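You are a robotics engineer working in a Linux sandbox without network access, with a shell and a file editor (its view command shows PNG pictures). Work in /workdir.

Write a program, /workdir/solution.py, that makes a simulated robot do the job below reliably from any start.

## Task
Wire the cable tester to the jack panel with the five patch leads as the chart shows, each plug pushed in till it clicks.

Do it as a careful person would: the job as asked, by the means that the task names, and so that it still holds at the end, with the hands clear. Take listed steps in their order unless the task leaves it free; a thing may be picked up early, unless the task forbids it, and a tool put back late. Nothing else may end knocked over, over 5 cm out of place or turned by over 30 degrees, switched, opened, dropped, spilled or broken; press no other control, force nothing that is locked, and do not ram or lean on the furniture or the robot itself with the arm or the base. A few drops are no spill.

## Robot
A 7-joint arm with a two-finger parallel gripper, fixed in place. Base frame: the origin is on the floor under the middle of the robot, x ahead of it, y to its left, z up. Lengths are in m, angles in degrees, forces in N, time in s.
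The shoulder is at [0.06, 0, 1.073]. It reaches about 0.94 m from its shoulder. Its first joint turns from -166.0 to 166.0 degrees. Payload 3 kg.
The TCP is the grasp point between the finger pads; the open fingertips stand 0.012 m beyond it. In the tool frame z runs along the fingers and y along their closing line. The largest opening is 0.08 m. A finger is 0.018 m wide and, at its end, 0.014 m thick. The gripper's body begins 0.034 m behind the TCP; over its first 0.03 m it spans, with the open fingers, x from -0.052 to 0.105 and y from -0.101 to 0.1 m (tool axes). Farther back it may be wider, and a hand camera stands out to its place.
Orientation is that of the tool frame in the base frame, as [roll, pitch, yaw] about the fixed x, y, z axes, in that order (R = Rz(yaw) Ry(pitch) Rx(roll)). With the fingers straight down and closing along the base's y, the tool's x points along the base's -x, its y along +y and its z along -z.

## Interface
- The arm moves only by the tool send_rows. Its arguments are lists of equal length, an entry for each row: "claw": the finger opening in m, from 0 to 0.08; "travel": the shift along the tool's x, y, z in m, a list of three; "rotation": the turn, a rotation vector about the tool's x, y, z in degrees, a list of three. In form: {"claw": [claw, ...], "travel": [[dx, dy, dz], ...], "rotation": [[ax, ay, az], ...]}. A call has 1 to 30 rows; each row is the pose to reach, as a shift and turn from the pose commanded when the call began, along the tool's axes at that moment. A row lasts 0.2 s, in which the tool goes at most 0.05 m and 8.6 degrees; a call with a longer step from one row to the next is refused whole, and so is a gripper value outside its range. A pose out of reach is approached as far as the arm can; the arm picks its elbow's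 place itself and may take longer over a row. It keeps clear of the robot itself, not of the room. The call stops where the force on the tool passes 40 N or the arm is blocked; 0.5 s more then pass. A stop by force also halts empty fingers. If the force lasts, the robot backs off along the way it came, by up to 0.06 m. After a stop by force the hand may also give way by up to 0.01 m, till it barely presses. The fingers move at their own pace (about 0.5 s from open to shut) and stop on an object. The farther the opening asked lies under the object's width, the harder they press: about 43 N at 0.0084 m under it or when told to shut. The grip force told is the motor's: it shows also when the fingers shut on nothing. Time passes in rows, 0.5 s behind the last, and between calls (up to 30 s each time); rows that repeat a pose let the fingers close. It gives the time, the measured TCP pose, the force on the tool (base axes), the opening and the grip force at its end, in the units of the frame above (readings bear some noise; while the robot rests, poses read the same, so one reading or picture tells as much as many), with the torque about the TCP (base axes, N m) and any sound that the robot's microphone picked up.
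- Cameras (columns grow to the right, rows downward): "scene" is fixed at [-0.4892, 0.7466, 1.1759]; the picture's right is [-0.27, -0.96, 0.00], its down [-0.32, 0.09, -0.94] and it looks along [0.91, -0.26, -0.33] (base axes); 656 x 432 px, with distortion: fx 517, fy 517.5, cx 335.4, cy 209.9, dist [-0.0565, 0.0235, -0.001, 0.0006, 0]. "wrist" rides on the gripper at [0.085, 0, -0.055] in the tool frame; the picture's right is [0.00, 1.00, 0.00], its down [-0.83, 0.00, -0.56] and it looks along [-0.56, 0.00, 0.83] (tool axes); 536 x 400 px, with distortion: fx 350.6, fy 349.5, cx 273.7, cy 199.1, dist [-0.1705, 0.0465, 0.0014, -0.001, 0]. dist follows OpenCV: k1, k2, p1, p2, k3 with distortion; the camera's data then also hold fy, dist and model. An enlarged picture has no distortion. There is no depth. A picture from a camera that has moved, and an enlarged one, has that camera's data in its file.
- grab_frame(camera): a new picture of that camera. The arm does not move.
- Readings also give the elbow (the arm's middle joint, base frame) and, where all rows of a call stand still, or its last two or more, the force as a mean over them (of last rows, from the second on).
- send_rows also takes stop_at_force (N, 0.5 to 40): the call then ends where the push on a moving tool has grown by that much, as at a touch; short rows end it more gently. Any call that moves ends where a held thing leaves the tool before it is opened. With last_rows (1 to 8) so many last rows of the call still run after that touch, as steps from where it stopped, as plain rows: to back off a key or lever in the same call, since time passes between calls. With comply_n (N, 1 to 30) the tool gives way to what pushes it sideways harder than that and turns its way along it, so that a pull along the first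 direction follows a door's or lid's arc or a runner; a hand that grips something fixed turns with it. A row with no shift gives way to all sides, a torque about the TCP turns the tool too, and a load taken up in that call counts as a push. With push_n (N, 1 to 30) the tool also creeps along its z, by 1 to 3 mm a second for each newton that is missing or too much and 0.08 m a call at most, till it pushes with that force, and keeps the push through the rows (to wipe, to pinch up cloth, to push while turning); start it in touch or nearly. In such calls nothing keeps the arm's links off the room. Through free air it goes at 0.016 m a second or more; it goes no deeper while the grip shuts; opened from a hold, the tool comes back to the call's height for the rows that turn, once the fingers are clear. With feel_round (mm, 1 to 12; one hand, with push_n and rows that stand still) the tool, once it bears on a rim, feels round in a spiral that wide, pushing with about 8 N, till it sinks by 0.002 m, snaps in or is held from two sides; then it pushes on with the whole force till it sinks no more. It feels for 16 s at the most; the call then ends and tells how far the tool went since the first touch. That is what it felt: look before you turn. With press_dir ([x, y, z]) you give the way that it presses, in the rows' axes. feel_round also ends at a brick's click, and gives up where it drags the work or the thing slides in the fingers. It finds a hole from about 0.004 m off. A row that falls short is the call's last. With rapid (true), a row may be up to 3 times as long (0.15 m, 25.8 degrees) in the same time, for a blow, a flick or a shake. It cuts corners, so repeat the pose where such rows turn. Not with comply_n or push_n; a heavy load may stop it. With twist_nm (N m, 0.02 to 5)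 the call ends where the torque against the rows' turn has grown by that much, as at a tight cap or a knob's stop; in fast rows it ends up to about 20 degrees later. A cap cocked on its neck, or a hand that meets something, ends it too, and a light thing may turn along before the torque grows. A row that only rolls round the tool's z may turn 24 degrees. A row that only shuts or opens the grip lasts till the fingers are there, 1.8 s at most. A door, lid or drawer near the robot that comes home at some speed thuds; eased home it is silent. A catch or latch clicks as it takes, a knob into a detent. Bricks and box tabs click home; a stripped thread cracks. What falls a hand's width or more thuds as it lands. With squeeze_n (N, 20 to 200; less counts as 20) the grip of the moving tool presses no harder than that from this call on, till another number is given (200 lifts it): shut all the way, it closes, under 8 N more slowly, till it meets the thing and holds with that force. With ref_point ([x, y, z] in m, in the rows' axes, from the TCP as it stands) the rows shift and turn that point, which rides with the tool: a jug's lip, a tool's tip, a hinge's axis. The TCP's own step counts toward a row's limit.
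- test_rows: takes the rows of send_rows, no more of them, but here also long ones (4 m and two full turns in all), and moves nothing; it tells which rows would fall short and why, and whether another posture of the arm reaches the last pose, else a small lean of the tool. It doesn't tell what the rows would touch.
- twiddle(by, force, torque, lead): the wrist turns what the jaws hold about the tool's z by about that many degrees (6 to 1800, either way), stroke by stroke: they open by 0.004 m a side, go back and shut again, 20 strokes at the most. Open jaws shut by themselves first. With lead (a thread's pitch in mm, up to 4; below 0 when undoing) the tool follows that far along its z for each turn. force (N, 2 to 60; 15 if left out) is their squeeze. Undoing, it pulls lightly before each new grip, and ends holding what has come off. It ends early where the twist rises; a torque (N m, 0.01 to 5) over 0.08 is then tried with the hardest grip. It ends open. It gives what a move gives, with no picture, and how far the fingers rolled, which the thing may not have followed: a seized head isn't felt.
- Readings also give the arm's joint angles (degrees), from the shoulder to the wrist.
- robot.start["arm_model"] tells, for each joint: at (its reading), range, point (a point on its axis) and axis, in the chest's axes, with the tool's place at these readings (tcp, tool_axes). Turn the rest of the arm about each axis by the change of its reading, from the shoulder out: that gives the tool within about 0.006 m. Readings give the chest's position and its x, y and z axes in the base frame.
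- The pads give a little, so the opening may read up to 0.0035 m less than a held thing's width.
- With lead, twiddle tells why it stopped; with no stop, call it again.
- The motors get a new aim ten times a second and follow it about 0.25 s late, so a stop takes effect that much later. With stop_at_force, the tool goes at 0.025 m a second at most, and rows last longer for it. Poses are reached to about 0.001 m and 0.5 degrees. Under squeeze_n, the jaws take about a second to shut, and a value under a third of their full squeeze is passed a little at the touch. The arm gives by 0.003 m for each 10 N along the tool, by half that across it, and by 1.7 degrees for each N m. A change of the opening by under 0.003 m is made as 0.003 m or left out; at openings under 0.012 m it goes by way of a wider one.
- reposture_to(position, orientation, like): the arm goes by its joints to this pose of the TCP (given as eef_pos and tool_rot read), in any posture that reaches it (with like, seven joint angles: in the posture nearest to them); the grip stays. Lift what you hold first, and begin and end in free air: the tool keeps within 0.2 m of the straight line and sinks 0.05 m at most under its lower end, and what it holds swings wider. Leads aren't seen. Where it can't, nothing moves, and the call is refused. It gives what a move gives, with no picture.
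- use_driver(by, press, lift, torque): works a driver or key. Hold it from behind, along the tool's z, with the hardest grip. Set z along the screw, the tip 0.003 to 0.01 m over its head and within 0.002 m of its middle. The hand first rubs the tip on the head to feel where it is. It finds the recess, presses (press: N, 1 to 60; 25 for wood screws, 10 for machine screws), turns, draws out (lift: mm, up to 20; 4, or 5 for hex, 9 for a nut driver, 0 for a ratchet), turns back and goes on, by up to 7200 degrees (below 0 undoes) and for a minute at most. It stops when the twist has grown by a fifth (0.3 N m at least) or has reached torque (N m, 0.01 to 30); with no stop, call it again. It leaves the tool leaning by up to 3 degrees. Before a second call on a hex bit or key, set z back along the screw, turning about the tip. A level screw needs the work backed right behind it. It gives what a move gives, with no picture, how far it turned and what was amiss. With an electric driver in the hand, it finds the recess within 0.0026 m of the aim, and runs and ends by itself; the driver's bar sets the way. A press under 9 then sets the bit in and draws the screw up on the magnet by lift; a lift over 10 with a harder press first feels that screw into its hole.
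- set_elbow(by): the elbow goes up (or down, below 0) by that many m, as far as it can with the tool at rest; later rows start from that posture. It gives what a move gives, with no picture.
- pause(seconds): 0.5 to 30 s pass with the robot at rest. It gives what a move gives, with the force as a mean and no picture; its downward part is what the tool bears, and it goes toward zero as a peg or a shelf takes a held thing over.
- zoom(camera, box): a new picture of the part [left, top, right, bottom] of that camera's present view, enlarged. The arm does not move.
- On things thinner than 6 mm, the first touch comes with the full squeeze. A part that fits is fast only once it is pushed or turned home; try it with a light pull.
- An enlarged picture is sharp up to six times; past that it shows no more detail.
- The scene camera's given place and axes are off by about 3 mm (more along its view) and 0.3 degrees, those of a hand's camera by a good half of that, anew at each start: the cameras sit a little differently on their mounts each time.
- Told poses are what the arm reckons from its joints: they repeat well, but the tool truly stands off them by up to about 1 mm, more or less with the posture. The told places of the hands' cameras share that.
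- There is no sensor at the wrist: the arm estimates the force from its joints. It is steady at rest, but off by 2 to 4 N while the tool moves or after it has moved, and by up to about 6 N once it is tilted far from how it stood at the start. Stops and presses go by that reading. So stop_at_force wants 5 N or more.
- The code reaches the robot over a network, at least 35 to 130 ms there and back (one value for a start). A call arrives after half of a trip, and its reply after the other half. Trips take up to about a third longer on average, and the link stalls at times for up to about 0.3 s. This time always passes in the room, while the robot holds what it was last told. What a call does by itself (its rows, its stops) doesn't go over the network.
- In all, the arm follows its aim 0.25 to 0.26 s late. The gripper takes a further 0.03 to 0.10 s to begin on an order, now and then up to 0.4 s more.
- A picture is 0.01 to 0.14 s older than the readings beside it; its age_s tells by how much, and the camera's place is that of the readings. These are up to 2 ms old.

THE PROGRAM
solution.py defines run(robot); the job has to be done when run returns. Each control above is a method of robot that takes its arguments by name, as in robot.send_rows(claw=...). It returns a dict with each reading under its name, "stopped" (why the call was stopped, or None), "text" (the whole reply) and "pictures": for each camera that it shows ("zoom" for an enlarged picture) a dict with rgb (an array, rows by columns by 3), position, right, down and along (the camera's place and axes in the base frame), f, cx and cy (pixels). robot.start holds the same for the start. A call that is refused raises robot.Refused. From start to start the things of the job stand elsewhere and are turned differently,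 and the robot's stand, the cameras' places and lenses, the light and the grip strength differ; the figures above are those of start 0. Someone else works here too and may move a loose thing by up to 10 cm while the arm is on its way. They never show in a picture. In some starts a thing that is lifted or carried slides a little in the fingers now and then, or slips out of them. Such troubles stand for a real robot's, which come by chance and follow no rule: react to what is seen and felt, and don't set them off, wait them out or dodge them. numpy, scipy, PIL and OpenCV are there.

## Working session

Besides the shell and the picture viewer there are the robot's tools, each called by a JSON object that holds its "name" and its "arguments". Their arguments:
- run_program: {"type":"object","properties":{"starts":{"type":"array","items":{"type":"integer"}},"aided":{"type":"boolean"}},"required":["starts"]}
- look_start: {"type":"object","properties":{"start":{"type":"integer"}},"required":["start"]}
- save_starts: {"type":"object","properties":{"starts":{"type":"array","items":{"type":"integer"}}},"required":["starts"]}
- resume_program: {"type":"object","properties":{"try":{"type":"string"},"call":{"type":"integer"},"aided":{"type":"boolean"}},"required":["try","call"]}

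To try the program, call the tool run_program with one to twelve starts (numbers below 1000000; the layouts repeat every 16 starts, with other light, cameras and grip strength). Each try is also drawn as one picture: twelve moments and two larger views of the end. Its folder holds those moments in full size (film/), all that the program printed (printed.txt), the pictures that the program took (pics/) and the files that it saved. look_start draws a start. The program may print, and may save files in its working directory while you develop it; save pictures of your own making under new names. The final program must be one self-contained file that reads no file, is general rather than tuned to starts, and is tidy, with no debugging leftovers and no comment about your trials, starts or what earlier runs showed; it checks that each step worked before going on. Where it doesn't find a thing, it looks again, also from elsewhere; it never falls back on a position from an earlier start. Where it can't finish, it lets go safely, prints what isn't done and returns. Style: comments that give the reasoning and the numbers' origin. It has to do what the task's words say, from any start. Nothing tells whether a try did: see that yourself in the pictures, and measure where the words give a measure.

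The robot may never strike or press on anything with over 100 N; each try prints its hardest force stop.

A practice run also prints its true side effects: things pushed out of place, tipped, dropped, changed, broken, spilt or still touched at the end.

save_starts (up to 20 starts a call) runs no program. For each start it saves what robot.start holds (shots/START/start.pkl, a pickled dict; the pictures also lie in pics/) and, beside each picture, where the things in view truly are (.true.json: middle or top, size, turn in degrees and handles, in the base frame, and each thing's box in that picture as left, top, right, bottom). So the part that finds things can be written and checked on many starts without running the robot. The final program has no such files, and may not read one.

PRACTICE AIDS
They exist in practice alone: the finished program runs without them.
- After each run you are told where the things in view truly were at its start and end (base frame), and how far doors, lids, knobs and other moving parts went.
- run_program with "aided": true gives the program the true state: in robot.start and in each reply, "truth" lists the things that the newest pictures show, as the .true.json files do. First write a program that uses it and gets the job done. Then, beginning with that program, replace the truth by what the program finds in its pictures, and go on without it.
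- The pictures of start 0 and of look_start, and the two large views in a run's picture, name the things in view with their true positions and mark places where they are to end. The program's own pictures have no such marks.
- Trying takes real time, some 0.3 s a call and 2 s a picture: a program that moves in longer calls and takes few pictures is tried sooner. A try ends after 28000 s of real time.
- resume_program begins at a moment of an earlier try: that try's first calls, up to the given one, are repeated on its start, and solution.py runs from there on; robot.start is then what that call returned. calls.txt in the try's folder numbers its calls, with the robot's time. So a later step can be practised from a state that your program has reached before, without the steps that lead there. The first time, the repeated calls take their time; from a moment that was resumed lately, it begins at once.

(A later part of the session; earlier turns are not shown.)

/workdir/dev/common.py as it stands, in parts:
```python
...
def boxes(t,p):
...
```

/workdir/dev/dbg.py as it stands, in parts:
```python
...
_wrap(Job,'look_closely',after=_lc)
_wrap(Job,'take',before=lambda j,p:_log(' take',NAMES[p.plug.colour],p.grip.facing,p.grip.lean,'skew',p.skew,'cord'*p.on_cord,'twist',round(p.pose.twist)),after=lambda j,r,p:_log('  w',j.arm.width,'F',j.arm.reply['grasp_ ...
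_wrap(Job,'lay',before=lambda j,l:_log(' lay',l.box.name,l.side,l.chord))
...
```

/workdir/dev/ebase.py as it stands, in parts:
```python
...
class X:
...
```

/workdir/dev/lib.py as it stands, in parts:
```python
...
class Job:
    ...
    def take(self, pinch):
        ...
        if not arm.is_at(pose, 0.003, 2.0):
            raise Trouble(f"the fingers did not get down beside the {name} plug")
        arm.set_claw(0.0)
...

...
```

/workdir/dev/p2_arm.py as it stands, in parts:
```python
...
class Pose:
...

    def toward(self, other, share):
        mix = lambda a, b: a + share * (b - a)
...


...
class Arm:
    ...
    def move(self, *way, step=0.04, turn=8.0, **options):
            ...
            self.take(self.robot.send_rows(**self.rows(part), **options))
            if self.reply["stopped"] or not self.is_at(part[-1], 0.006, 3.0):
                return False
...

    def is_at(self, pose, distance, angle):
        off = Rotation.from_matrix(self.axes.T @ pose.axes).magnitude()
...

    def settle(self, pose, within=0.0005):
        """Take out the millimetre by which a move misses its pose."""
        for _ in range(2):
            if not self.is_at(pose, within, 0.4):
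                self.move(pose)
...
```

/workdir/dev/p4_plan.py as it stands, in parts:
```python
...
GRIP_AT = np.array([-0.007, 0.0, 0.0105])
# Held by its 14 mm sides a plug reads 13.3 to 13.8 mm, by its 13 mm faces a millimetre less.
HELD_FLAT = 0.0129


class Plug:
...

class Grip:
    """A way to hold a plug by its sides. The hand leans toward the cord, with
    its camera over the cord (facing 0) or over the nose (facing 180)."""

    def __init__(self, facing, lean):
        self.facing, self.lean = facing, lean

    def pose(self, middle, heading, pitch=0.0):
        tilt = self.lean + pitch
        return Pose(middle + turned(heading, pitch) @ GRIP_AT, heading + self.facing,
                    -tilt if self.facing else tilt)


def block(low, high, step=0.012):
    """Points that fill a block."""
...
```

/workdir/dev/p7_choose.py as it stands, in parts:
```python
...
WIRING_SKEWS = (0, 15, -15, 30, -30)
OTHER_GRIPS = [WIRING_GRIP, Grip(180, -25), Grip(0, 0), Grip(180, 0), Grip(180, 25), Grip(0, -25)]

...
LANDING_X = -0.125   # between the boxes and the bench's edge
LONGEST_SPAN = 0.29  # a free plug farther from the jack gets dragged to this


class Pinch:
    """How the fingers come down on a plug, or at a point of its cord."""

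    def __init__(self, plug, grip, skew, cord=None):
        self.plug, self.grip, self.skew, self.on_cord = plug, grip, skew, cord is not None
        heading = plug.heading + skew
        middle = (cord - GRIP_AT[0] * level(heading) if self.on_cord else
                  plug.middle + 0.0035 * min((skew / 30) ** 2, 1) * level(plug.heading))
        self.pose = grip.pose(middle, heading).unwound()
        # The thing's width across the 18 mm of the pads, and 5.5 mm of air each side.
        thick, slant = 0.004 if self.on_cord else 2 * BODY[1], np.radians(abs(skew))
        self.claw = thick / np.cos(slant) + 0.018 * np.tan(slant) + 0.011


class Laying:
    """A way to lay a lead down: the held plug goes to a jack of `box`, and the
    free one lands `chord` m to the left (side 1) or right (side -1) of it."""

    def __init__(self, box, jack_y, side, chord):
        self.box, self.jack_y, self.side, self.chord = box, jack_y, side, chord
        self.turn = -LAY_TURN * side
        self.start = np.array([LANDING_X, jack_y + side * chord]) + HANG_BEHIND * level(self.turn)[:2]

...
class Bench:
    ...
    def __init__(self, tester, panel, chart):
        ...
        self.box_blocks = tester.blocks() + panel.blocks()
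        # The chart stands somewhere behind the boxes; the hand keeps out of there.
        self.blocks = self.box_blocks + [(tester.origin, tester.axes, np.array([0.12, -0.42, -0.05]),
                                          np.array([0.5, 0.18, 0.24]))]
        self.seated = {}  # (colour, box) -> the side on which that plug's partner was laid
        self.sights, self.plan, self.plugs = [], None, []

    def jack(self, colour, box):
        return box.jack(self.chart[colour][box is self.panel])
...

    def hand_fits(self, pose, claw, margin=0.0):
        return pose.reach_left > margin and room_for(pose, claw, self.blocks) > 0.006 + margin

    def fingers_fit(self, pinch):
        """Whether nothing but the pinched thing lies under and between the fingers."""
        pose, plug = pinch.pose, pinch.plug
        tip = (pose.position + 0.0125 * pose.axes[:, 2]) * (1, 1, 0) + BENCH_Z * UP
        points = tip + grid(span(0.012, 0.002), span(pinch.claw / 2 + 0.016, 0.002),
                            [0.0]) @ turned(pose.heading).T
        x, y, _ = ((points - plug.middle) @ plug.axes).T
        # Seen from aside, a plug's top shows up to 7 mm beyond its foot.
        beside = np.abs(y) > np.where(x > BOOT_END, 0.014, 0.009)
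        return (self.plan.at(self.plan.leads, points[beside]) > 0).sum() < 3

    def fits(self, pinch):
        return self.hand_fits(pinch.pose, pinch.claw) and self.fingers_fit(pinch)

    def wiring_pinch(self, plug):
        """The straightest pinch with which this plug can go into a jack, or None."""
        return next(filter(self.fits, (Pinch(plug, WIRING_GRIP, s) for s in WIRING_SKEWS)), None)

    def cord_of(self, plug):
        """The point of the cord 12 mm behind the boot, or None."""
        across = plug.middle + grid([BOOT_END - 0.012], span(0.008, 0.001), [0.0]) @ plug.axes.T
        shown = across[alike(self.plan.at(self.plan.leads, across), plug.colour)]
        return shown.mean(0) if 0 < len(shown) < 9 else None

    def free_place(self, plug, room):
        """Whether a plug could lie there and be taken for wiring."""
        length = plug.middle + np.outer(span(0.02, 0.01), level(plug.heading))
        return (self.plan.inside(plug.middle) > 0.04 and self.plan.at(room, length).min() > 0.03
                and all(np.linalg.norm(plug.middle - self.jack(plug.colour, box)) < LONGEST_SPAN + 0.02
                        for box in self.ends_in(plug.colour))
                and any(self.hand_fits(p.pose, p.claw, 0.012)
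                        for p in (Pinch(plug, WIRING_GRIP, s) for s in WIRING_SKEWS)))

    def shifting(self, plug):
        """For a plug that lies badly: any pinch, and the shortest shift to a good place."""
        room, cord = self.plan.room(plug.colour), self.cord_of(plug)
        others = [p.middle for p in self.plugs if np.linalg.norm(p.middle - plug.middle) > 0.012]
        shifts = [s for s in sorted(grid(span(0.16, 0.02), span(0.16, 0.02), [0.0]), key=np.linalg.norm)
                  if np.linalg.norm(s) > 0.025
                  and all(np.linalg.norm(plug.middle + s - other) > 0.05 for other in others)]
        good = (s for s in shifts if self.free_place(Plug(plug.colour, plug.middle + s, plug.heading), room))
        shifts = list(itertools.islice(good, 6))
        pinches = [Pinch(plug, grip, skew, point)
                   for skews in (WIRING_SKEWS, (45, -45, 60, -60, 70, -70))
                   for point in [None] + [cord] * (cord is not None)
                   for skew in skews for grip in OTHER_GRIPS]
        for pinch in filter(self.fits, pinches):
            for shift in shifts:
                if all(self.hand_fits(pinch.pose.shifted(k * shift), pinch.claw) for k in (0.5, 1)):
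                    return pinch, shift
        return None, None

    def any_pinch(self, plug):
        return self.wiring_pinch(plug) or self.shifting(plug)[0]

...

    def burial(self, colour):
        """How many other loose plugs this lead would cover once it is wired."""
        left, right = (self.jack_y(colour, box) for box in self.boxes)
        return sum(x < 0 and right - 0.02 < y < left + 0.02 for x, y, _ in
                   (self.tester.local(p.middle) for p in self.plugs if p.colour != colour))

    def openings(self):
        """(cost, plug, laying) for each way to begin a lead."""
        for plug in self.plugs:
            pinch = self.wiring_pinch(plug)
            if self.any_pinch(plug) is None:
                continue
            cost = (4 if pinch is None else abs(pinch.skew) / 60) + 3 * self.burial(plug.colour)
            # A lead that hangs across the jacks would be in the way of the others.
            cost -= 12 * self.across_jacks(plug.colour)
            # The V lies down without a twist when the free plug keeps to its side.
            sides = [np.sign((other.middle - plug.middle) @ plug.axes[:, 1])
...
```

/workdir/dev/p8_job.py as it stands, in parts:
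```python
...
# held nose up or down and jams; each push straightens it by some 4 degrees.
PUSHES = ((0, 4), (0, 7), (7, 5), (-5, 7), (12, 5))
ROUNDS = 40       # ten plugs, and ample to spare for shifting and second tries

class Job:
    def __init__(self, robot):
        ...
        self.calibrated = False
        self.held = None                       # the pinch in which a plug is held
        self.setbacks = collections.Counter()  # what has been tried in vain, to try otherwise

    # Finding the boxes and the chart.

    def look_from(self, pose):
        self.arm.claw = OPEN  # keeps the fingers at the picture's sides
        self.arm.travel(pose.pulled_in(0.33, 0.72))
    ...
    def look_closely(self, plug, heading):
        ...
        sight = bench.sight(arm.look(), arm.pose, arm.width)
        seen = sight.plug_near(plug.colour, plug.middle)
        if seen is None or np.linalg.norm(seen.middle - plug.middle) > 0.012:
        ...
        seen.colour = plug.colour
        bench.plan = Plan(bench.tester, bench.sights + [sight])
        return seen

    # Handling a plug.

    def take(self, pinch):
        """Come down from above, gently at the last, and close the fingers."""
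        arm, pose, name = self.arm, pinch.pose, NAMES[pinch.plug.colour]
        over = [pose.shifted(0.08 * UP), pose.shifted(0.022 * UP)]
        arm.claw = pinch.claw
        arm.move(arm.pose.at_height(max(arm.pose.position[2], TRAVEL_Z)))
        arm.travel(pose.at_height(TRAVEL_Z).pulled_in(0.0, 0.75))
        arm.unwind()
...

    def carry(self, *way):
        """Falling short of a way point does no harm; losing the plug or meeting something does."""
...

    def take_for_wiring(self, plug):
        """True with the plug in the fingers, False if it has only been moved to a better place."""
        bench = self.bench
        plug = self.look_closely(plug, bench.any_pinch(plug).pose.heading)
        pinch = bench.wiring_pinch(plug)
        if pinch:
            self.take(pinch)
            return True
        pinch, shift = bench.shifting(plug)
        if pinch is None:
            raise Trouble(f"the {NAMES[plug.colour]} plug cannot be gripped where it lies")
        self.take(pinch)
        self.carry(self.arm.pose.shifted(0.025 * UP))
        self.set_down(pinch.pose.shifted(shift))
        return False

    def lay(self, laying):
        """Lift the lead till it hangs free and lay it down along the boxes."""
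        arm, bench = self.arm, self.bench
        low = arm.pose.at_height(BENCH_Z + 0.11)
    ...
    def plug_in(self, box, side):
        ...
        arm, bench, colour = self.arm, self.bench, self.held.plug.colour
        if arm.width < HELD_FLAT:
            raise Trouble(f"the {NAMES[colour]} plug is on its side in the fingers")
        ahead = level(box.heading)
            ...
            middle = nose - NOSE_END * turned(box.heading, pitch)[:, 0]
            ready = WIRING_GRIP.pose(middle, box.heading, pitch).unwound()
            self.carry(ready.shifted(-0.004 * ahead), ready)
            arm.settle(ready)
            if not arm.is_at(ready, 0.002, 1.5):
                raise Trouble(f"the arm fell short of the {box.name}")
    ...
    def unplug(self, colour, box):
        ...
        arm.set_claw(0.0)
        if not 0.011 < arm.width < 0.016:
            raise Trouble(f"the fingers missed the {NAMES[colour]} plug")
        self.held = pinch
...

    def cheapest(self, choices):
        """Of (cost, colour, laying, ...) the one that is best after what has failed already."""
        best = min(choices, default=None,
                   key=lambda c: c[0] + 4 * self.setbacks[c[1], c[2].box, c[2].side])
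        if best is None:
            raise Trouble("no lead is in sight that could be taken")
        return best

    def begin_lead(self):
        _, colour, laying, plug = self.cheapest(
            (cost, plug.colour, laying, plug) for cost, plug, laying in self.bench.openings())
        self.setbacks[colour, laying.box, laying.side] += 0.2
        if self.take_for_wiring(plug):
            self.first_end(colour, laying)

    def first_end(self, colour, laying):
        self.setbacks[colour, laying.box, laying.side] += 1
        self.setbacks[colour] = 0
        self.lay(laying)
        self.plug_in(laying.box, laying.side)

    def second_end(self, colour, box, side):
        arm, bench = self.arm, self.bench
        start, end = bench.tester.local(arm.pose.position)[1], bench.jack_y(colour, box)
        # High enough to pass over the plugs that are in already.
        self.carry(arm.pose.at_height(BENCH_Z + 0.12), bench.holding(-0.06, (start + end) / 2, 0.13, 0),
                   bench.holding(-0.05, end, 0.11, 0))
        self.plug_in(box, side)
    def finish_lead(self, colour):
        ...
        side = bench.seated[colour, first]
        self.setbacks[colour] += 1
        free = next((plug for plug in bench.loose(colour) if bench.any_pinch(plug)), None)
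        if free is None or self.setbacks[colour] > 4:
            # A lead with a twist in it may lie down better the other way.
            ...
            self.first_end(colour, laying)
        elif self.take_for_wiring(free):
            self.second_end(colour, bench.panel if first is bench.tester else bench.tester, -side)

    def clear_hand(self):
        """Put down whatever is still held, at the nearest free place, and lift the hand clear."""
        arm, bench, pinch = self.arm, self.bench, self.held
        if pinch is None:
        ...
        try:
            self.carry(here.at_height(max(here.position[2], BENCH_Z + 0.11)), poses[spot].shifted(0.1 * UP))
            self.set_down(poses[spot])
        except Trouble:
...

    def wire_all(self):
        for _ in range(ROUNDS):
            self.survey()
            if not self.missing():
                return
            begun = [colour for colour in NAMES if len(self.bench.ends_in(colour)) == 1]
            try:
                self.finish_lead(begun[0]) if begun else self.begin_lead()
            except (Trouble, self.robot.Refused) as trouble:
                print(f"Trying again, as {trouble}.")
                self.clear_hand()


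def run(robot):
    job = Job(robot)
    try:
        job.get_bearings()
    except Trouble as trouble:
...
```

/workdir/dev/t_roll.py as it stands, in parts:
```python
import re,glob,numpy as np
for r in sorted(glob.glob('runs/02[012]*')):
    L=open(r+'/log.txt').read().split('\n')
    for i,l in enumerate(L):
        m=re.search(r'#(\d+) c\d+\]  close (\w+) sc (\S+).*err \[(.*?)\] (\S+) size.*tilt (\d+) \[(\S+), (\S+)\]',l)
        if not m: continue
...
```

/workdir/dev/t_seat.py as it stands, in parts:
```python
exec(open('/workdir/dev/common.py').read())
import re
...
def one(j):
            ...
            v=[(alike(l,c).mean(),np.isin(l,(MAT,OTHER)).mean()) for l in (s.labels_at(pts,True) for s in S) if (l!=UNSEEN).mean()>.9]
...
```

View /workdir/pics/t.png

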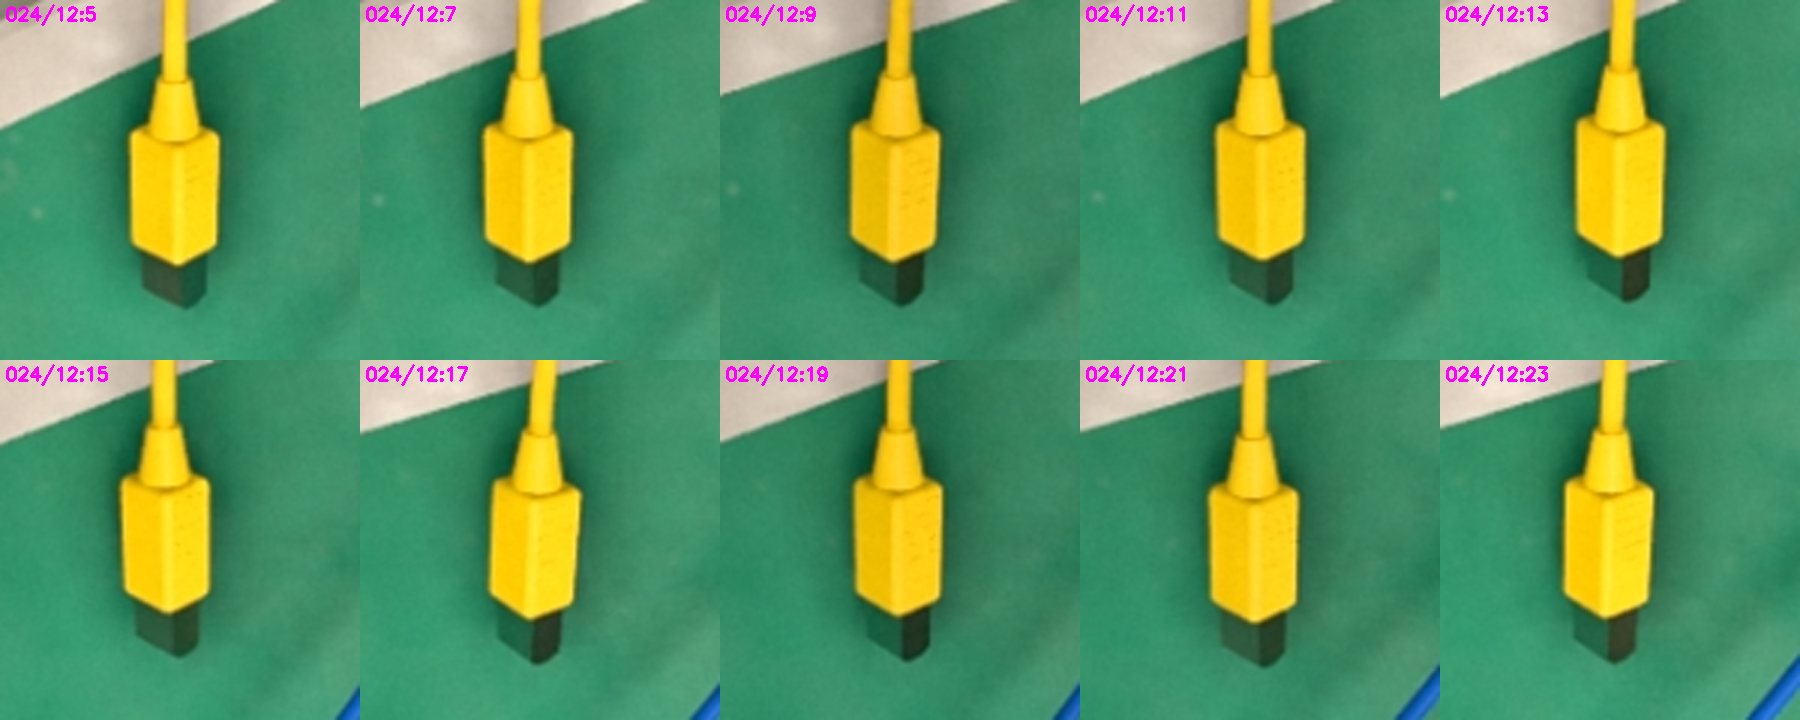

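```bash
cd /workdir
cat > dev/t_room.py <<'E'
exec(open('/workdir/dev/common.py').read())
import re
out=[]
for r in sorted(glob.glob('runs/02[012]*')):
    L=open(r+'/log.txt').read().split('\n');seen=set()
    J={int(l.split()[0]):l for l in open(r+'/joints.txt')} if os.path.exists(r+'/joints.txt') else {}
    for i,l in enumerate(L):
        m=re.search(r'#(\d+) c(\d+)\]  take (\w+) (\S+) (\S+) skew (\S+) (cord)?',l)
        if not m or m[7]: continue
        d=pickle.load(open(f'{r}/{int(m[1]):03d}_L.pkl','rb'))
        if not d['seated']: continue
        B=Bench(*boxes(d['T'],d['P']),CH);v=View(d)
        ts=[t for t in d['truth'] if t['name']==m[3]+' patch plug']
        t=min(ts,key=lambda t:np.linalg.norm(v.project(np.array(t['centre']))-v.centre))
        h=re.search(r'\] (\S+) size',L[i-1]);
        if not h: continue
        pl=Plug(0,np.r_[t['centre'][:2],.7465],t['yaw']+90+int(h[1]));p=Pinch(pl,Grip(int(m[4]),int(m[5])),int(m[6]))
        pts=p.pose.position+np.vstack([HAND,finger_points(p.claw)])@p.pose.axes.T
        gs=[]
        for (c,b) in d['seated']:
            b=B.tester if b=='tester' else B.panel
            gs.append(min(gap_to(pts,B.jack(c,b),b.axes,np.array([-.026,-.007,-.044]),np.array([0,.007,.0065])),gap_to(pts,B.jack(c,b),b.axes,np.array([-.038,-.004,-.044]),np.array([0,.004,.004]))))
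        bad='not get down' in ' '.join(L[i+1:i+4]) and not any(' w ' in x for x in L[i+1:i+2])
        key=(round(min(gs)*500),bad,m[3])
        if (min(gs)<.02 or bad) and key not in seen: seen.add(key);out.append((round(min(gs)*1000,1),'BAD' if bad else 'ok',r[5:].replace('_start','/'),m[1],m[3]))
for o in sorted(out): print(*o,end='; ')
E
python dev/t_room.py
```

```text
0.0 BAD 022/15 64 blue; 0.0 ok 020/3 26 red; 0.0 ok 020/3 36 yellow; 0.0 ok 021/4 39 red; 0.0 ok 021/4 60 blue; 0.0 ok 021/6 35 red; 0.0 ok 021/8 64 grey; 0.0 ok 022/12 169 grey; 0.0 ok 022/13 84 grey; 0.0 ok 022/6 29 red; 0.0 ok 022/7 35 blue; 0.0 ok 022/7 55 yellow; 0.2 ok 022/1 50 white; 0.2 ok 022/9 53 yellow; 0.3 ok 021/1 25 white; 0.3 ok 021/7 49 yellow; 0.4 ok 021/5 54 blue; 0.4 ok 022/5 43 blue; 0.6 ok 022/13 25 blue; 1.7 ok 022/7 20 white; 1.8 ok 021/7 20 white; 1.9 ok 021/6 45 grey; 2.3 ok 021/7 63 blue; 3.5 ok 022/0 136 blue; 3.5 ok 022/14 30 white; 3.9 ok 021/2 60 blue; 4.1 ok 020/9 29 grey; 4.3 ok 022/9 66 blue; 4.4 ok 020/3 60 blue; 4.4 ok 021/5 39 yellow; 4.5 ok 022/14 63 blue; 4.9 ok 021/2 41 yellow; 5.4 ok 022/10 35 red; 6.0 ok 022/1 64 white; 6.1 ok 022/12 109 yellow; 6.5 ok 022/14 39 white; 6.5 ok 022/6 39 grey; 7.2 ok 020/3 46 grey; 7.2 ok 021/6 55 blue; 7.2 ok 022/12 159 yellow; 8.5 ok 022/15 45 yellow; 8.5 ok 022/6 85 blue; 9.3 ok 021/8 73 grey; 9.7 ok 022/1 82 blue; 9.9 ok 022/0 110 yellow; 11.9 ok 021/8 30 yellow; 12.0 ok 021/1 69 yellow; 12.3 ok 022/15 31 grey; 12.7 ok 022/14 34 white; 13.1 ok 021/6 63 blue; 13.2 ok 022/12 52 yellow; 13.4 ok 022/9 58 blue; 13.9 ok 020/3 51 blue; 14.4 ok 021/4 49 grey; 16.3 ok 021/2 45 yellow; 17.2 ok 021/0 41 yellow; 17.4 ok 022/14 25 yellow; 17.4 ok 022/15 60 blue; 19.1 ok 021/2 50 yellow; 45.8 BAD 022/12 89 yellow; 
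```

```bash
cd /workdir && python - <<'E'
s=open('dev/t_room.py').read()
s=s[:s.index("        pts=")]+'''        inside=[]
        for (c,b) in d['seated']:
            b=B.tester if b=='tester' else B.panel
            top=B.jack(c,b)+np.vstack([block((-.026,-.007,.0065),(0,.007,.0065),.003),block((-.038,-.003,.003),(-.026,.003,.003),.003)])@b.axes.T
            q=(top-p.pose.position)@p.pose.axes
            k=(np.abs(q[:,0])<.034)&(np.abs(q[:,1])<.106)&(q[:,2]<-.031)|(q[:,0]>0.03)&(q[:,0]<.115)&(np.abs(q[:,1])<.03)
            inside+=list(q[k])
        bad='not get down' in ' '.join(L[i+1:i+4]) and not any(' w ' in x for x in L[i+1:i+2])
        if inside:
            q=np.array(inside)*1000;a=q[np.abs(q[:,0]).argmin()];z=q[q[:,2].argmin()]
            key=(tuple(np.round(a/6)),bad)
            dz=re.search(r'dz (\\S+)',L[i+1])
            if key not in seen: seen.add(key);print('BAD' if bad else 'ok ',r[5:].replace('_start','/'),m[1],m[4],m[5],a.round().astype(int),z.round().astype(int),dz and dz[1])
'''
open('dev/t_room2.py','w').write(s)
E
python dev/t_room2.py
```

```text
ok  020/3 26 0 25 [  1 104 -37] [ 15  97 -40] None
ok  020/3 36 0 25 [   0 -100  -33] [   0 -105  -37] None
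ok  020/9 29 0 25 [  26 -103  -49] [  33 -106  -52] None
ok  021/1 25 0 25 [  1 104 -34] [  7 103 -37] None
ok  021/4 39 0 25 [  0  99 -37] [ 32 102 -48] None
ok  021/5 39 0 25 [ -3 -97 -31] [ -3 -97 -31] None
ok  021/5 54 0 25 [  0 104 -32] [  2 106 -37] None
ok  021/6 35 0 25 [  1  80 -33] [ -3  92 -35] None
ok  021/6 45 0 25 [ -2 -82 -32] [ -5 -95 -35] None
ok  021/7 20 0 25 [ 22 102 -47] [ 32 104 -52] None
ok  021/7 49 0 25 [   0 -106  -33] [  -3 -105  -35] None
ok  021/7 63 0 25 [-10 102 -32] [-10 102 -32] None
ok  021/8 64 0 25 [   0 -105  -37] [   2 -103  -38] None
ok  021/8 69 0 25 [  0 -89 -33] [  -2 -105  -36] None
ok  022/0 136 0 25 [104 -20 -85] [115 -27 -90] 0.1
ok  022/1 50 0 25 [  1 104 -34] [  7 103 -37] 0.4
ok  022/12 109 180 -25 [ 77 -30 -69] [ 97 -30 -82] -0.1
ok  022/12 169 0 25 [  0 -92 -33] [   0 -103  -37] 0.8
ok  022/13 25 180 -25 [  1 102 -33] [  8 106 -36] None
ok  022/13 84 0 25 [   0 -103  -36] [ 15 -97 -39] 0.5
ok  022/14 30 0 25 [ -4  87 -31] [-10  99 -32] 0.6
BAD 022/15 64 0 25 [ 95   3 -78] [115  12 -91] None
BAD 022/15 68 0 25 [ 95  -1 -78] [115   7 -91] None
BAD 022/15 92 0 25 [ 95  -3 -78] [115  15 -91] None
ok  022/5 43 0 25 [  0 101 -33] [  8  99 -36] 0.3
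ok  022/6 29 0 25 [  0 105 -37] [  8 106 -41] None
ok  022/7 20 0 25 [ 22 102 -47] [ 32 104 -52] 0.1
ok  022/7 35 0 25 [ -1 104 -37] [  7 105 -40] 1.4
ok  022/7 55 0 25 [   0 -105  -37] [ 15 -99 -40] 0.4
ok  022/9 53 0 25 [   0 -104  -33] [  8 -95 -36] 0.0
ok  022/9 66 0 25 [107 -23 -82] [115 -17 -90] 0.9
```

```bash
cd /workdir && mkdir -p old && cp -r dev old/dev_ctx6 && cat dev/sub.py && python - <<'E'
import sys;sys.path.insert(0,'dev')
from sub import sub
sub('dev/p4_plan.py',[
(('class Grip:','def block('),'''class Grip:
    """A way to hold a plug by its sides. The hand leans toward the cord, with
    its camera over the cord (facing 0) or over the nose (facing 180)."""

    def __init__(self, facing, lean, higher=0.0):
        self.facing, self.lean, self.place = facing, lean, GRIP_AT + higher * UP

    def pose(self, middle, heading, pitch=0.0, roll=0.0):
        way = -1 if self.facing else 1
        return Pose(middle + turned(heading, pitch, roll) @ self.place, heading + self.facing,
                    way * (self.lean + pitch), way * roll)


'''),
])
E
grep -n "def block" dev/p4_plan.py
```

```text
def sub(path,pairs):
    s=open(path).read()
    for a,b in pairs:
        if isinstance(a,tuple):
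            i=s.index(a[0]);j=s.index(a[1],i) if a[1] else len(s);s=s[:i]+b+s[j:]
        else:
            assert s.count(a)==1,(path,a,s.count(a));s=s.replace(a,b)
    open(path,'w').write(s)
39:def block(low, high, step=0.012):
```

```bash
cd /workdir && python - <<'E'
import sys;sys.path.insert(0,'dev')
from sub import sub
sub('dev/p2_arm.py',[
('''    def toward(self, other, share):''','''    def near(self, other, distance, angle):
        off = Rotation.from_matrix(self.axes.T @ other.axes).magnitude()
        return np.linalg.norm(other.position - self.position) < distance and np.degrees(off) < angle

    def toward(self, other, share):'''),
(('    def is_at(','    def settle'),''),
('not self.is_at(part[-1], 0.006, 3.0)','not self.pose.near(part[-1], 0.006, 3.0)'),
('not self.is_at(pose, within, 0.4)','not self.pose.near(pose, within, 0.4)'),
])
sub('dev/p4_plan.py',[
('''# Held by its 14 mm sides a plug reads 13.3 to 13.8 mm, by its 13 mm faces a millimetre less.
HELD_FLAT = 0.0129
''','''# Held by its 14 mm sides a plug reads 13.3 to 13.8 mm, by its 13 mm faces a
# millimetre less, and by two edges up to 19 mm.
HELD_FLAT, HELD_AT_ALL, HELD_CORD = (0.0129, 0.015), (0.011, 0.0195), (0.001, 0.007)
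'''),
])
sub('dev/p7_choose.py',[
('''OTHER_GRIPS = [''','''# A twisted cord holds its plug up on an edge; a hand that is rolled can still
# take it by its sides. Its body then clears the bench by 7 mm, and the lower
# finger keeps it 3 mm higher on the plug.
ROLLED_GRIP, ROLL = Grip(0, 25, 0.003), 20
OTHER_GRIPS = ['''),
(('class Pinch:','class Laying:'),'''class Pinch:
    """How the fingers come down on a plug, or on its cord at a (point, heading)."""

    def __init__(self, plug, grip, skew, cord=None, roll=0):
        self.plug, self.grip, self.skew, self.on_cord = plug, grip, skew, cord is not None
        self.point, self.heading = cord or (plug.middle, plug.heading)
        heading, slant, lean = self.heading + skew, np.radians(abs(skew)), np.radians(abs(grip.lean))
        if self.on_cord:
            # A cord is thin, so the fingers' lowest corner goes right down to the bench.
            height = BENCH_Z + 0.013 * np.cos(lean) + 0.009 * np.sin(lean)
            pose = grip.pose(self.point - GRIP_AT[0] * level(heading), heading).at_height(height)
            thick = 0.004
        else:
            ahead = 0.0035 * min((skew / 30) ** 2, 1) * level(plug.heading)
            thick = 0.019 if roll else 2 * BODY[1]
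            pose = grip.pose(self.point + ahead + (thick / 2 - BODY[1]) * UP, heading, roll=roll)
        self.pose = pose.unwound()
        # The thing's width across the 18 mm of the pads, and some 5 mm of air each side.
        self.claw = (thick + 0.008) / np.cos(slant) + 0.018 * np.tan(slant) + 0.003


'''),
(('        # The chart stands somewhere','    def jack(self, colour'),'''        # The chart stands somewhere behind the boxes; the hand keeps out of there.
        self.chart_block = (tester.origin, tester.axes, (0.12, -0.42, -0.05), (0.5, 0.18, 0.24))
        self.seated = {}  # (colour, box) -> the side on which that plug's partner was laid
        self.failed = []  # the poses of pinches that came to nothing
        self.sights, self.plan, self.plugs = [], None, []

'''),
(('    def hand_fits(','    def free_place('),'''    def hand_fits(self, pose, claw, margin=0.0):
        # A plug in a jack counts by its core, as the hand may pass it closer than a box.
        plugs = [(self.jack(colour, box), box.axes, (-0.034, -0.003, -JACK_HEIGHT), (0, 0.003, -0.002))
                 for colour, box in self.seated]
        return (pose.reach_left > margin and
                room_for(pose, claw, self.box_blocks + [self.chart_block] + plugs) > 0.006 + margin)

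    def fingers_fit(self, pinch):
        """Whether nothing but the pinched thing lies under and between the fingers."""
        pose = pinch.pose
        tip = (pose.position + 0.0125 * pose.axes[:, 2]) * (1, 1, 0) + BENCH_Z * UP
        points = tip + grid(span(0.012, 0.002), span(pinch.claw / 2 + 0.016, 0.002),
                            [0.0]) @ turned(pose.heading).T
        x, y, _ = ((points - pinch.point) @ turned(pinch.heading)).T
        # Seen from aside, a plug's top shows up to 7 mm beyond its foot.
        beside = np.abs(y) > (0.007 if pinch.on_cord else np.where(x > BOOT_END, 0.014, 0.009))
        return (self.plan.at(self.plan.leads, points[beside]) > 0).sum() < 3

    def fits(self, pinch):
        return (not any(pinch.pose.near(pose, 0.012, 18) for pose in self.failed)
                and self.fingers_fit(pinch) and self.hand_fits(pinch.pose, pinch.claw))

    def wiring_pinch(self, plug):
        """The straightest pinch with which this plug can go into a jack, or None."""
        return next(filter(self.fits, (Pinch(plug, WIRING_GRIP, s) for s in WIRING_SKEWS)), None)

    def cord_of(self, plug):
        """(point, heading) along the first 12 cm of a plug's cord, as far as it can be followed."""
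        point, heading = plug.middle + BOOT_END * level(plug.heading), plug.heading
        turns = span(40, 2.5)
        for _ in range(10):
            fan = np.array([point - 0.012 * level(heading + turn) for turn in turns])
            runs, count = ndimage.label(alike(self.plan.at(self.plan.leads, fan), plug.colour))
            if count == 0:
                return
            # Where cords meet, this one is the one that goes on straightest.
            heading += min((turns[runs == k + 1].mean() for k in range(count)), key=abs)
            point = point - 0.012 * level(heading)
            yield point, heading

'''),
(('    def shifting(','    def any_pinch('),'''    def shifting(self, plug):
        """For a plug that lies badly: any pinch, and the shortest shift to a good place."""
        room = self.plan.room(plug.colour)
        others = [p.middle for p in self.plugs if np.linalg.norm(p.middle - plug.middle) > 0.012]
        shifts = [s for s in sorted(grid(span(0.16, 0.02), span(0.16, 0.02), [0.0]), key=np.linalg.norm)
                  if np.linalg.norm(s) > 0.025
                  and all(np.linalg.norm(plug.middle + s - other) > 0.05 for other in others)]
        good = (s for s in shifts if self.free_place(Plug(plug.colour, plug.middle + s, plug.heading), room))
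        shifts = list(itertools.islice(good, 6))
        # The straighter the pinch and the nearer to the plug, the surer the plug follows.
        ways = sorted(itertools.product(enumerate([None, *self.cord_of(plug)]), span(60, 15)),
                      key=lambda way: abs(way[1]) + 35 * np.sqrt(way[0][0]))
        pinches = (Pinch(plug, grip, skew, cord) for (_, cord), skew in ways for grip in OTHER_GRIPS)
        for pinch in filter(self.fits, pinches):
            for shift in shifts:
                if all(self.hand_fits(pinch.pose.shifted(by), pinch.claw)
                       for by in (shift / 2 + SHIFT_LIFT * UP, shift)):
                    return pinch, shift
        return None, None

'''),
('''LONGEST_SPAN = 0.29 ''','''SHIFT_LIFT = 0.06    # takes the fingers over the cords that are wired
LONGEST_SPAN = 0.29 '''),
(('    def burial(','            # A lead that hangs across'),'''    def burial(self, colour):
        """How many other loose plugs this lead would cover once it is wired. Those
        up to 7 cm beside it count in part, as the hand needs room there too."""
        left, right = (self.jack_y(colour, box) for box in self.boxes)
        places = (self.tester.local(p.middle) for p in self.plugs if p.colour != colour)
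        return sum(np.clip(1 + min(y - right, left - y) / 0.07, 0, 1) for x, y, _ in places if x < 0)

    def openings(self):
        """(cost, plug, laying) for each way to begin a lead."""
        for plug in self.plugs:
            pinch = self.wiring_pinch(plug)
            if self.any_pinch(plug) is None:
                continue
            cost = (4 if pinch is None else abs(pinch.skew) / 60) + 5 * self.burial(plug.colour)
            cost += 4 * sum(np.linalg.norm(pose.position - plug.middle) < 0.025 for pose in self.failed)
'''),
])
sub('dev/p8_job.py',[
('PUSHES = ((0, 4), (0, 7), (7, 5), (-5, 7), (12, 5))','PUSHES = ((0, 4), (0, 7), (8, 6), (-7, 7))'),
('ROUNDS = 40  ','ROUNDS = 70  '),
(('        self.held = None                       #','    # Finding the boxes'),'''        self.held = None  # the pinch in which a plug is held
        # What has been tried, so as to try otherwise: for each lead its layings,
        # and the rounds spent on its free end since the last of them.
        self.laid = collections.defaultdict(list)
        self.spent = collections.Counter()

'''),
(('        seen = sight.plug_near(plug.colour','    # Handling a plug.'),'''        bench.plan = Plan(bench.tester, bench.sights + [sight])
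        seen = sight.plug_near(plug.colour, plug.middle)
        if seen and np.linalg.norm(seen.middle - plug.middle) < 0.012:
            seen.colour = plug.colour
            return seen
        # Lying against its partner, a plug has no clear outline; but it is still there.
        body = plug.middle + grid(span(0.009, 0.003), span(0.003, 0.003), [0.0]) @ plug.axes.T
        if alike(sight.labels_at(body), plug.colour).mean() > 0.9:
            return plug
        raise Trouble(f"the {NAMES[plug.colour]} plug is not where it was")

'''),
(('    def take(self, pinch):','    def carry('),'''    def holds(self, widths):
        return widths[0] < self.arm.width < widths[1]

    def take(self, pinch):
        """Come down from above, gently at the last, and close the fingers."""
        arm, pose, name = self.arm, pinch.pose, NAMES[pinch.plug.colour]
        over = [pose.shifted(height * UP) for height in (0.08, 0.06, 0.045, 0.032, 0.022)]
        self.bench.failed.append(pose)  # till it has worked
        arm.claw = pinch.claw
        arm.move(arm.pose.at_height(max(arm.pose.position[2], TRAVEL_Z)))
        arm.travel(Pose(pose.position, pose.heading, pose.tilt).at_height(TRAVEL_Z).pulled_in(0.0, 0.75))
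        arm.unwind()
        if not (arm.can_reach(over[0], over[-1], pose) and arm.move(*over)):
            raise Trouble(f"the {name} plug is out of reach")
        arm.settle(over[-1], 0.001)
        arm.move(pose, step=0.0025, stop_at_force=7)
        if pose.roll and arm.pose.near(pose, 0.007, 2.0):
            # The lower finger stands on the bench and rises as it closes; the hand follows down.
            arm.set_claw(HELD_AT_ALL[1])
            arm.move(pose, step=0.0025, stop_at_force=7)
        if not arm.pose.near(pose, 0.003, 2.0):
            raise Trouble(f"the fingers did not get down beside the {name} plug")
        arm.set_claw(0.0)
        if not self.holds(HELD_CORD if pinch.on_cord else HELD_AT_ALL):
            raise Trouble(f"the fingers missed the {name} plug")
        self.bench.failed.pop()
        self.held = pinch

    def take_flat(self, pinch):
        """Take a plug by its sides if that can be done, rolling the hand if need be."""
        self.take(pinch)
        for roll in (ROLL, -ROLL):
            rolled = Pinch(pinch.plug, ROLLED_GRIP, pinch.skew, roll=roll)
            if not self.holds(HELD_FLAT) and self.bench.fits(rolled):
                self.let_go(rolled.claw)
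                self.take(rolled)

'''),
(('    def take_for_wiring(','    def lay('),'''    def take_for_wiring(self, plug):
        """True with the plug in the fingers, False if it has only been moved to a better place."""
        bench, planned = self.bench, self.bench.any_pinch(plug).pose
        plug = self.look_closely(plug, planned.heading)
        pinch = bench.wiring_pinch(plug)
        if pinch:
            self.take_flat(pinch)
            return True
        pinch, shift = bench.shifting(plug)
        if pinch is None:
            bench.failed.append(planned)
            raise Trouble(f"the {NAMES[plug.colour]} plug cannot be gripped where it lies")
        self.take(pinch)
        lifted = pinch.pose.shifted(SHIFT_LIFT * UP)
        self.carry(lifted, lifted.shifted(shift))
        self.set_down(pinch.pose.shifted(shift))
        return False

'''),
('''        if arm.width < HELD_FLAT:
            raise Trouble(f"the {NAMES[colour]} plug is on its side in the fingers")''','''        if not self.holds(HELD_FLAT):
            raise Trouble(f"the {NAMES[colour]} plug is not straight in the fingers")'''),
('ready = WIRING_GRIP.pose(middle','ready = self.held.grip.pose(middle'),
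('arm.is_at(ready, 0.002, 1.5)','arm.pose.near(ready, 0.002, 1.5)'),
('if not 0.011 < arm.width < 0.016:\n            raise Trouble(f"the fingers missed the {NAMES[colour]} plug")','if not self.holds(HELD_AT_ALL):\n            raise Trouble(f"the fingers missed the {NAMES[colour]} plug")'),
(('    def cheapest(','    def second_end('),'''    def cheapest(self, choices):
        """Of (cost, colour, laying, ...) the best; a laying that has been tried costs more."""
        def cost(choice):
            base, colour, laying = choice[:3]
            return base + sum(4 + (old.chord == laying.chord) for old in self.laid[colour]
                              if (old.box, old.side) == (laying.box, laying.side))

        best = min(choices, key=cost, default=None)
        if best is None:
            self.bench.failed.clear()  # with nothing else left, those are worth another try
            raise Trouble("no lead is in sight that could be taken")
        return best

    def begin_lead(self):
        _, colour, laying, plug = self.cheapest(
            (cost, plug.colour, laying, plug) for cost, plug, laying in self.bench.openings())
        # A plug that is held on its side cannot go in, but hanging untwists its lead.
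        if self.take_for_wiring(plug):
            self.first_end(colour, laying)

    def first_end(self, colour, laying):
        self.laid[colour].append(laying)
        self.spent[colour] = 0
        self.lay(laying)
        self.plug_in(laying.box, laying.side)

'''),
('''        self.setbacks[colour] += 1
''','''        self.spent[colour] += 1
'''),
('self.setbacks[colour] > 4:','self.spent[colour] > PATIENCE:'),
('''        elif self.take_for_wiring(free):
''','''        elif self.take_for_wiring(free):
            if not self.holds(HELD_FLAT):
                self.spent[colour] = PATIENCE
                self.let_go(self.held.claw)
                raise Trouble(f"the {NAMES[colour]} plug lies on its side")
'''),
('''ROUNDS = 70  ''','''PATIENCE = 4      # rounds for a lead's free end before the lead is laid anew
ROUNDS = 70  '''),
('''        try:
            self.carry(here.at_height(''','''        if not self.holds(HELD_FLAT):
            bench.failed.append(poses[spot])  # so that the lead's other plug is tried next
        try:
            self.carry(here.at_height('''),
(('    def wire_all(self):','def run('),'''    def wire_all(self):
        for _ in range(ROUNDS):
            try:
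                self.survey()
                if not self.missing():
                    return
                begun = [colour for colour in NAMES if len(self.bench.ends_in(colour)) == 1]
                if begun:
                    self.finish_lead(begun[0])
                else:
                    self.begin_lead()
            except (Trouble, self.robot.Refused) as trouble:
                print(f"Trying again, as {trouble}.")
                self.clear_hand()


'''),
])
E
sed -i "s/'twist',round(p.pose.twist))/'twist',round(p.pose.twist),*(['roll',p.pose.roll] if p.pose.roll else []))/" dev/dbg.py
./mk.sh dbg; cat > dev/t_open.py <<'E'
exec(open('/workdir/dev/common.py').read())
from multiprocessing import Pool
def one(L):
    B=first(L);B.take_in(B.sights);out=[];t=time.time()
    while True:
        o=min(B.openings(),key=lambda c:c[0],default=None)
        if o is None: break
        c,p,l=o;k=B.any_pinch(p)
        out.append(f"{NAMES[p.colour][0]}{l.box.name[0].upper()}{int(l.side):+d} c{c:.0f}"+('' if B.wiring_pinch(p) else f" SH{k.grip.facing},{k.grip.lean},{k.skew:.0f}{',cord%.0f'%(1000*np.linalg.norm(k.point-p.middle)) if k.on_cord else ''}"))
        B.plugs=[q for q in B.plugs if q.colour!=p.colour]
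        B.plan.leads[ndimage.binary_dilation(B.plan.leads==p.colour,iterations=1)]=0
        for b in B.boxes: B.seated[p.colour,b]=1
    return f"{L} ({time.time()-t:.0f}s) "+'; '.join(out)
print('\n'.join(Pool(8).map(one,range(16))))
E
python dev/t_open.py
```

```text
0 (9s) yT-1 c2 SH180,-25,0; wP+1 c0; gP+1 c0; bP+1 c0; rP+1 c0
1 (5s) yP+1 c-3 SH180,-25,0; wP+1 c1; gP+1 c0; rT-1 c0; bP+1 c0
2 (15s) wT-1 c3; gT-1 c1; yP+1 c4 SH180,-25,0; rP+1 c0; bT-1 c4 SH180,-25,0
3 (11s) wP+1 c0; yP+1 c0; gP+1 c0; rT-1 c1; bP+1 c4 SH180,-25,0
4 (13s) wT-1 c5 SH180,-25,-60; yT+1 c1; rT-1 c0; gP+1 c0; bP+1 c4 SH180,-25,0
5 (13s) wP+1 c0; gT-1 c0; rP+1 c0; yT-1 c4 SH180,-25,0; bP+1 c4 SH180,-25,15
6 (16s) wP+1 c5 SH180,-25,-45; gP+1 c0; rT-1 c2; yT-1 c4 SH180,-25,0; bP+1 c4 SH180,-25,15
7 (18s) wP+1 c1; gP+1 c0; rT-1 c0; bT-1 c0; yP+1 c0
8 (7s) wT+1 c3; bP+1 c0; yT-1 c0; rP+1 c0; gT-1 c4 SH180,-25,0
9 (18s) wP+1 c0; gP+1 c0; yP+1 c4 SH180,-25,0; bP+1 c4 SH180,-25,0; rP+1 c0
10 (16s) wT-1 c2; gT-1 c1; rT-1 c4; yT-1 c4 SH180,-25,0; bP+1 c4 SH180,-25,0
11 (14s) wT+1 c2; gP+1 c1; yP+1 c4 SH180,-25,0; bP+1 c4 SH180,-25,0; rP+1 c0
12 (10s) yT+1 c3 SH180,-25,0; wP+1 c2; gP+1 c0; rT-1 c0; bT-1 c0
13 (8s) wP+1 c0; bP+1 c1; rT-1 c0; gP+1 c4 SH180,-25,0; yT-1 c4 SH180,25,45
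14 (13s) yP+1 c0; gP+1 c1; wP+1 c4 SH180,-25,-45; rT-1 c0; bT-1 c4 SH180,-25,0
15 (11s) wP+1 c4 SH180,-25,-15; gP+1 c0; yT-1 c4 SH180,-25,0; bT-1 c4 SH180,-25,0; rT-1 c0
```

```bash
cd /workdir
nproc
```

```text
2
```

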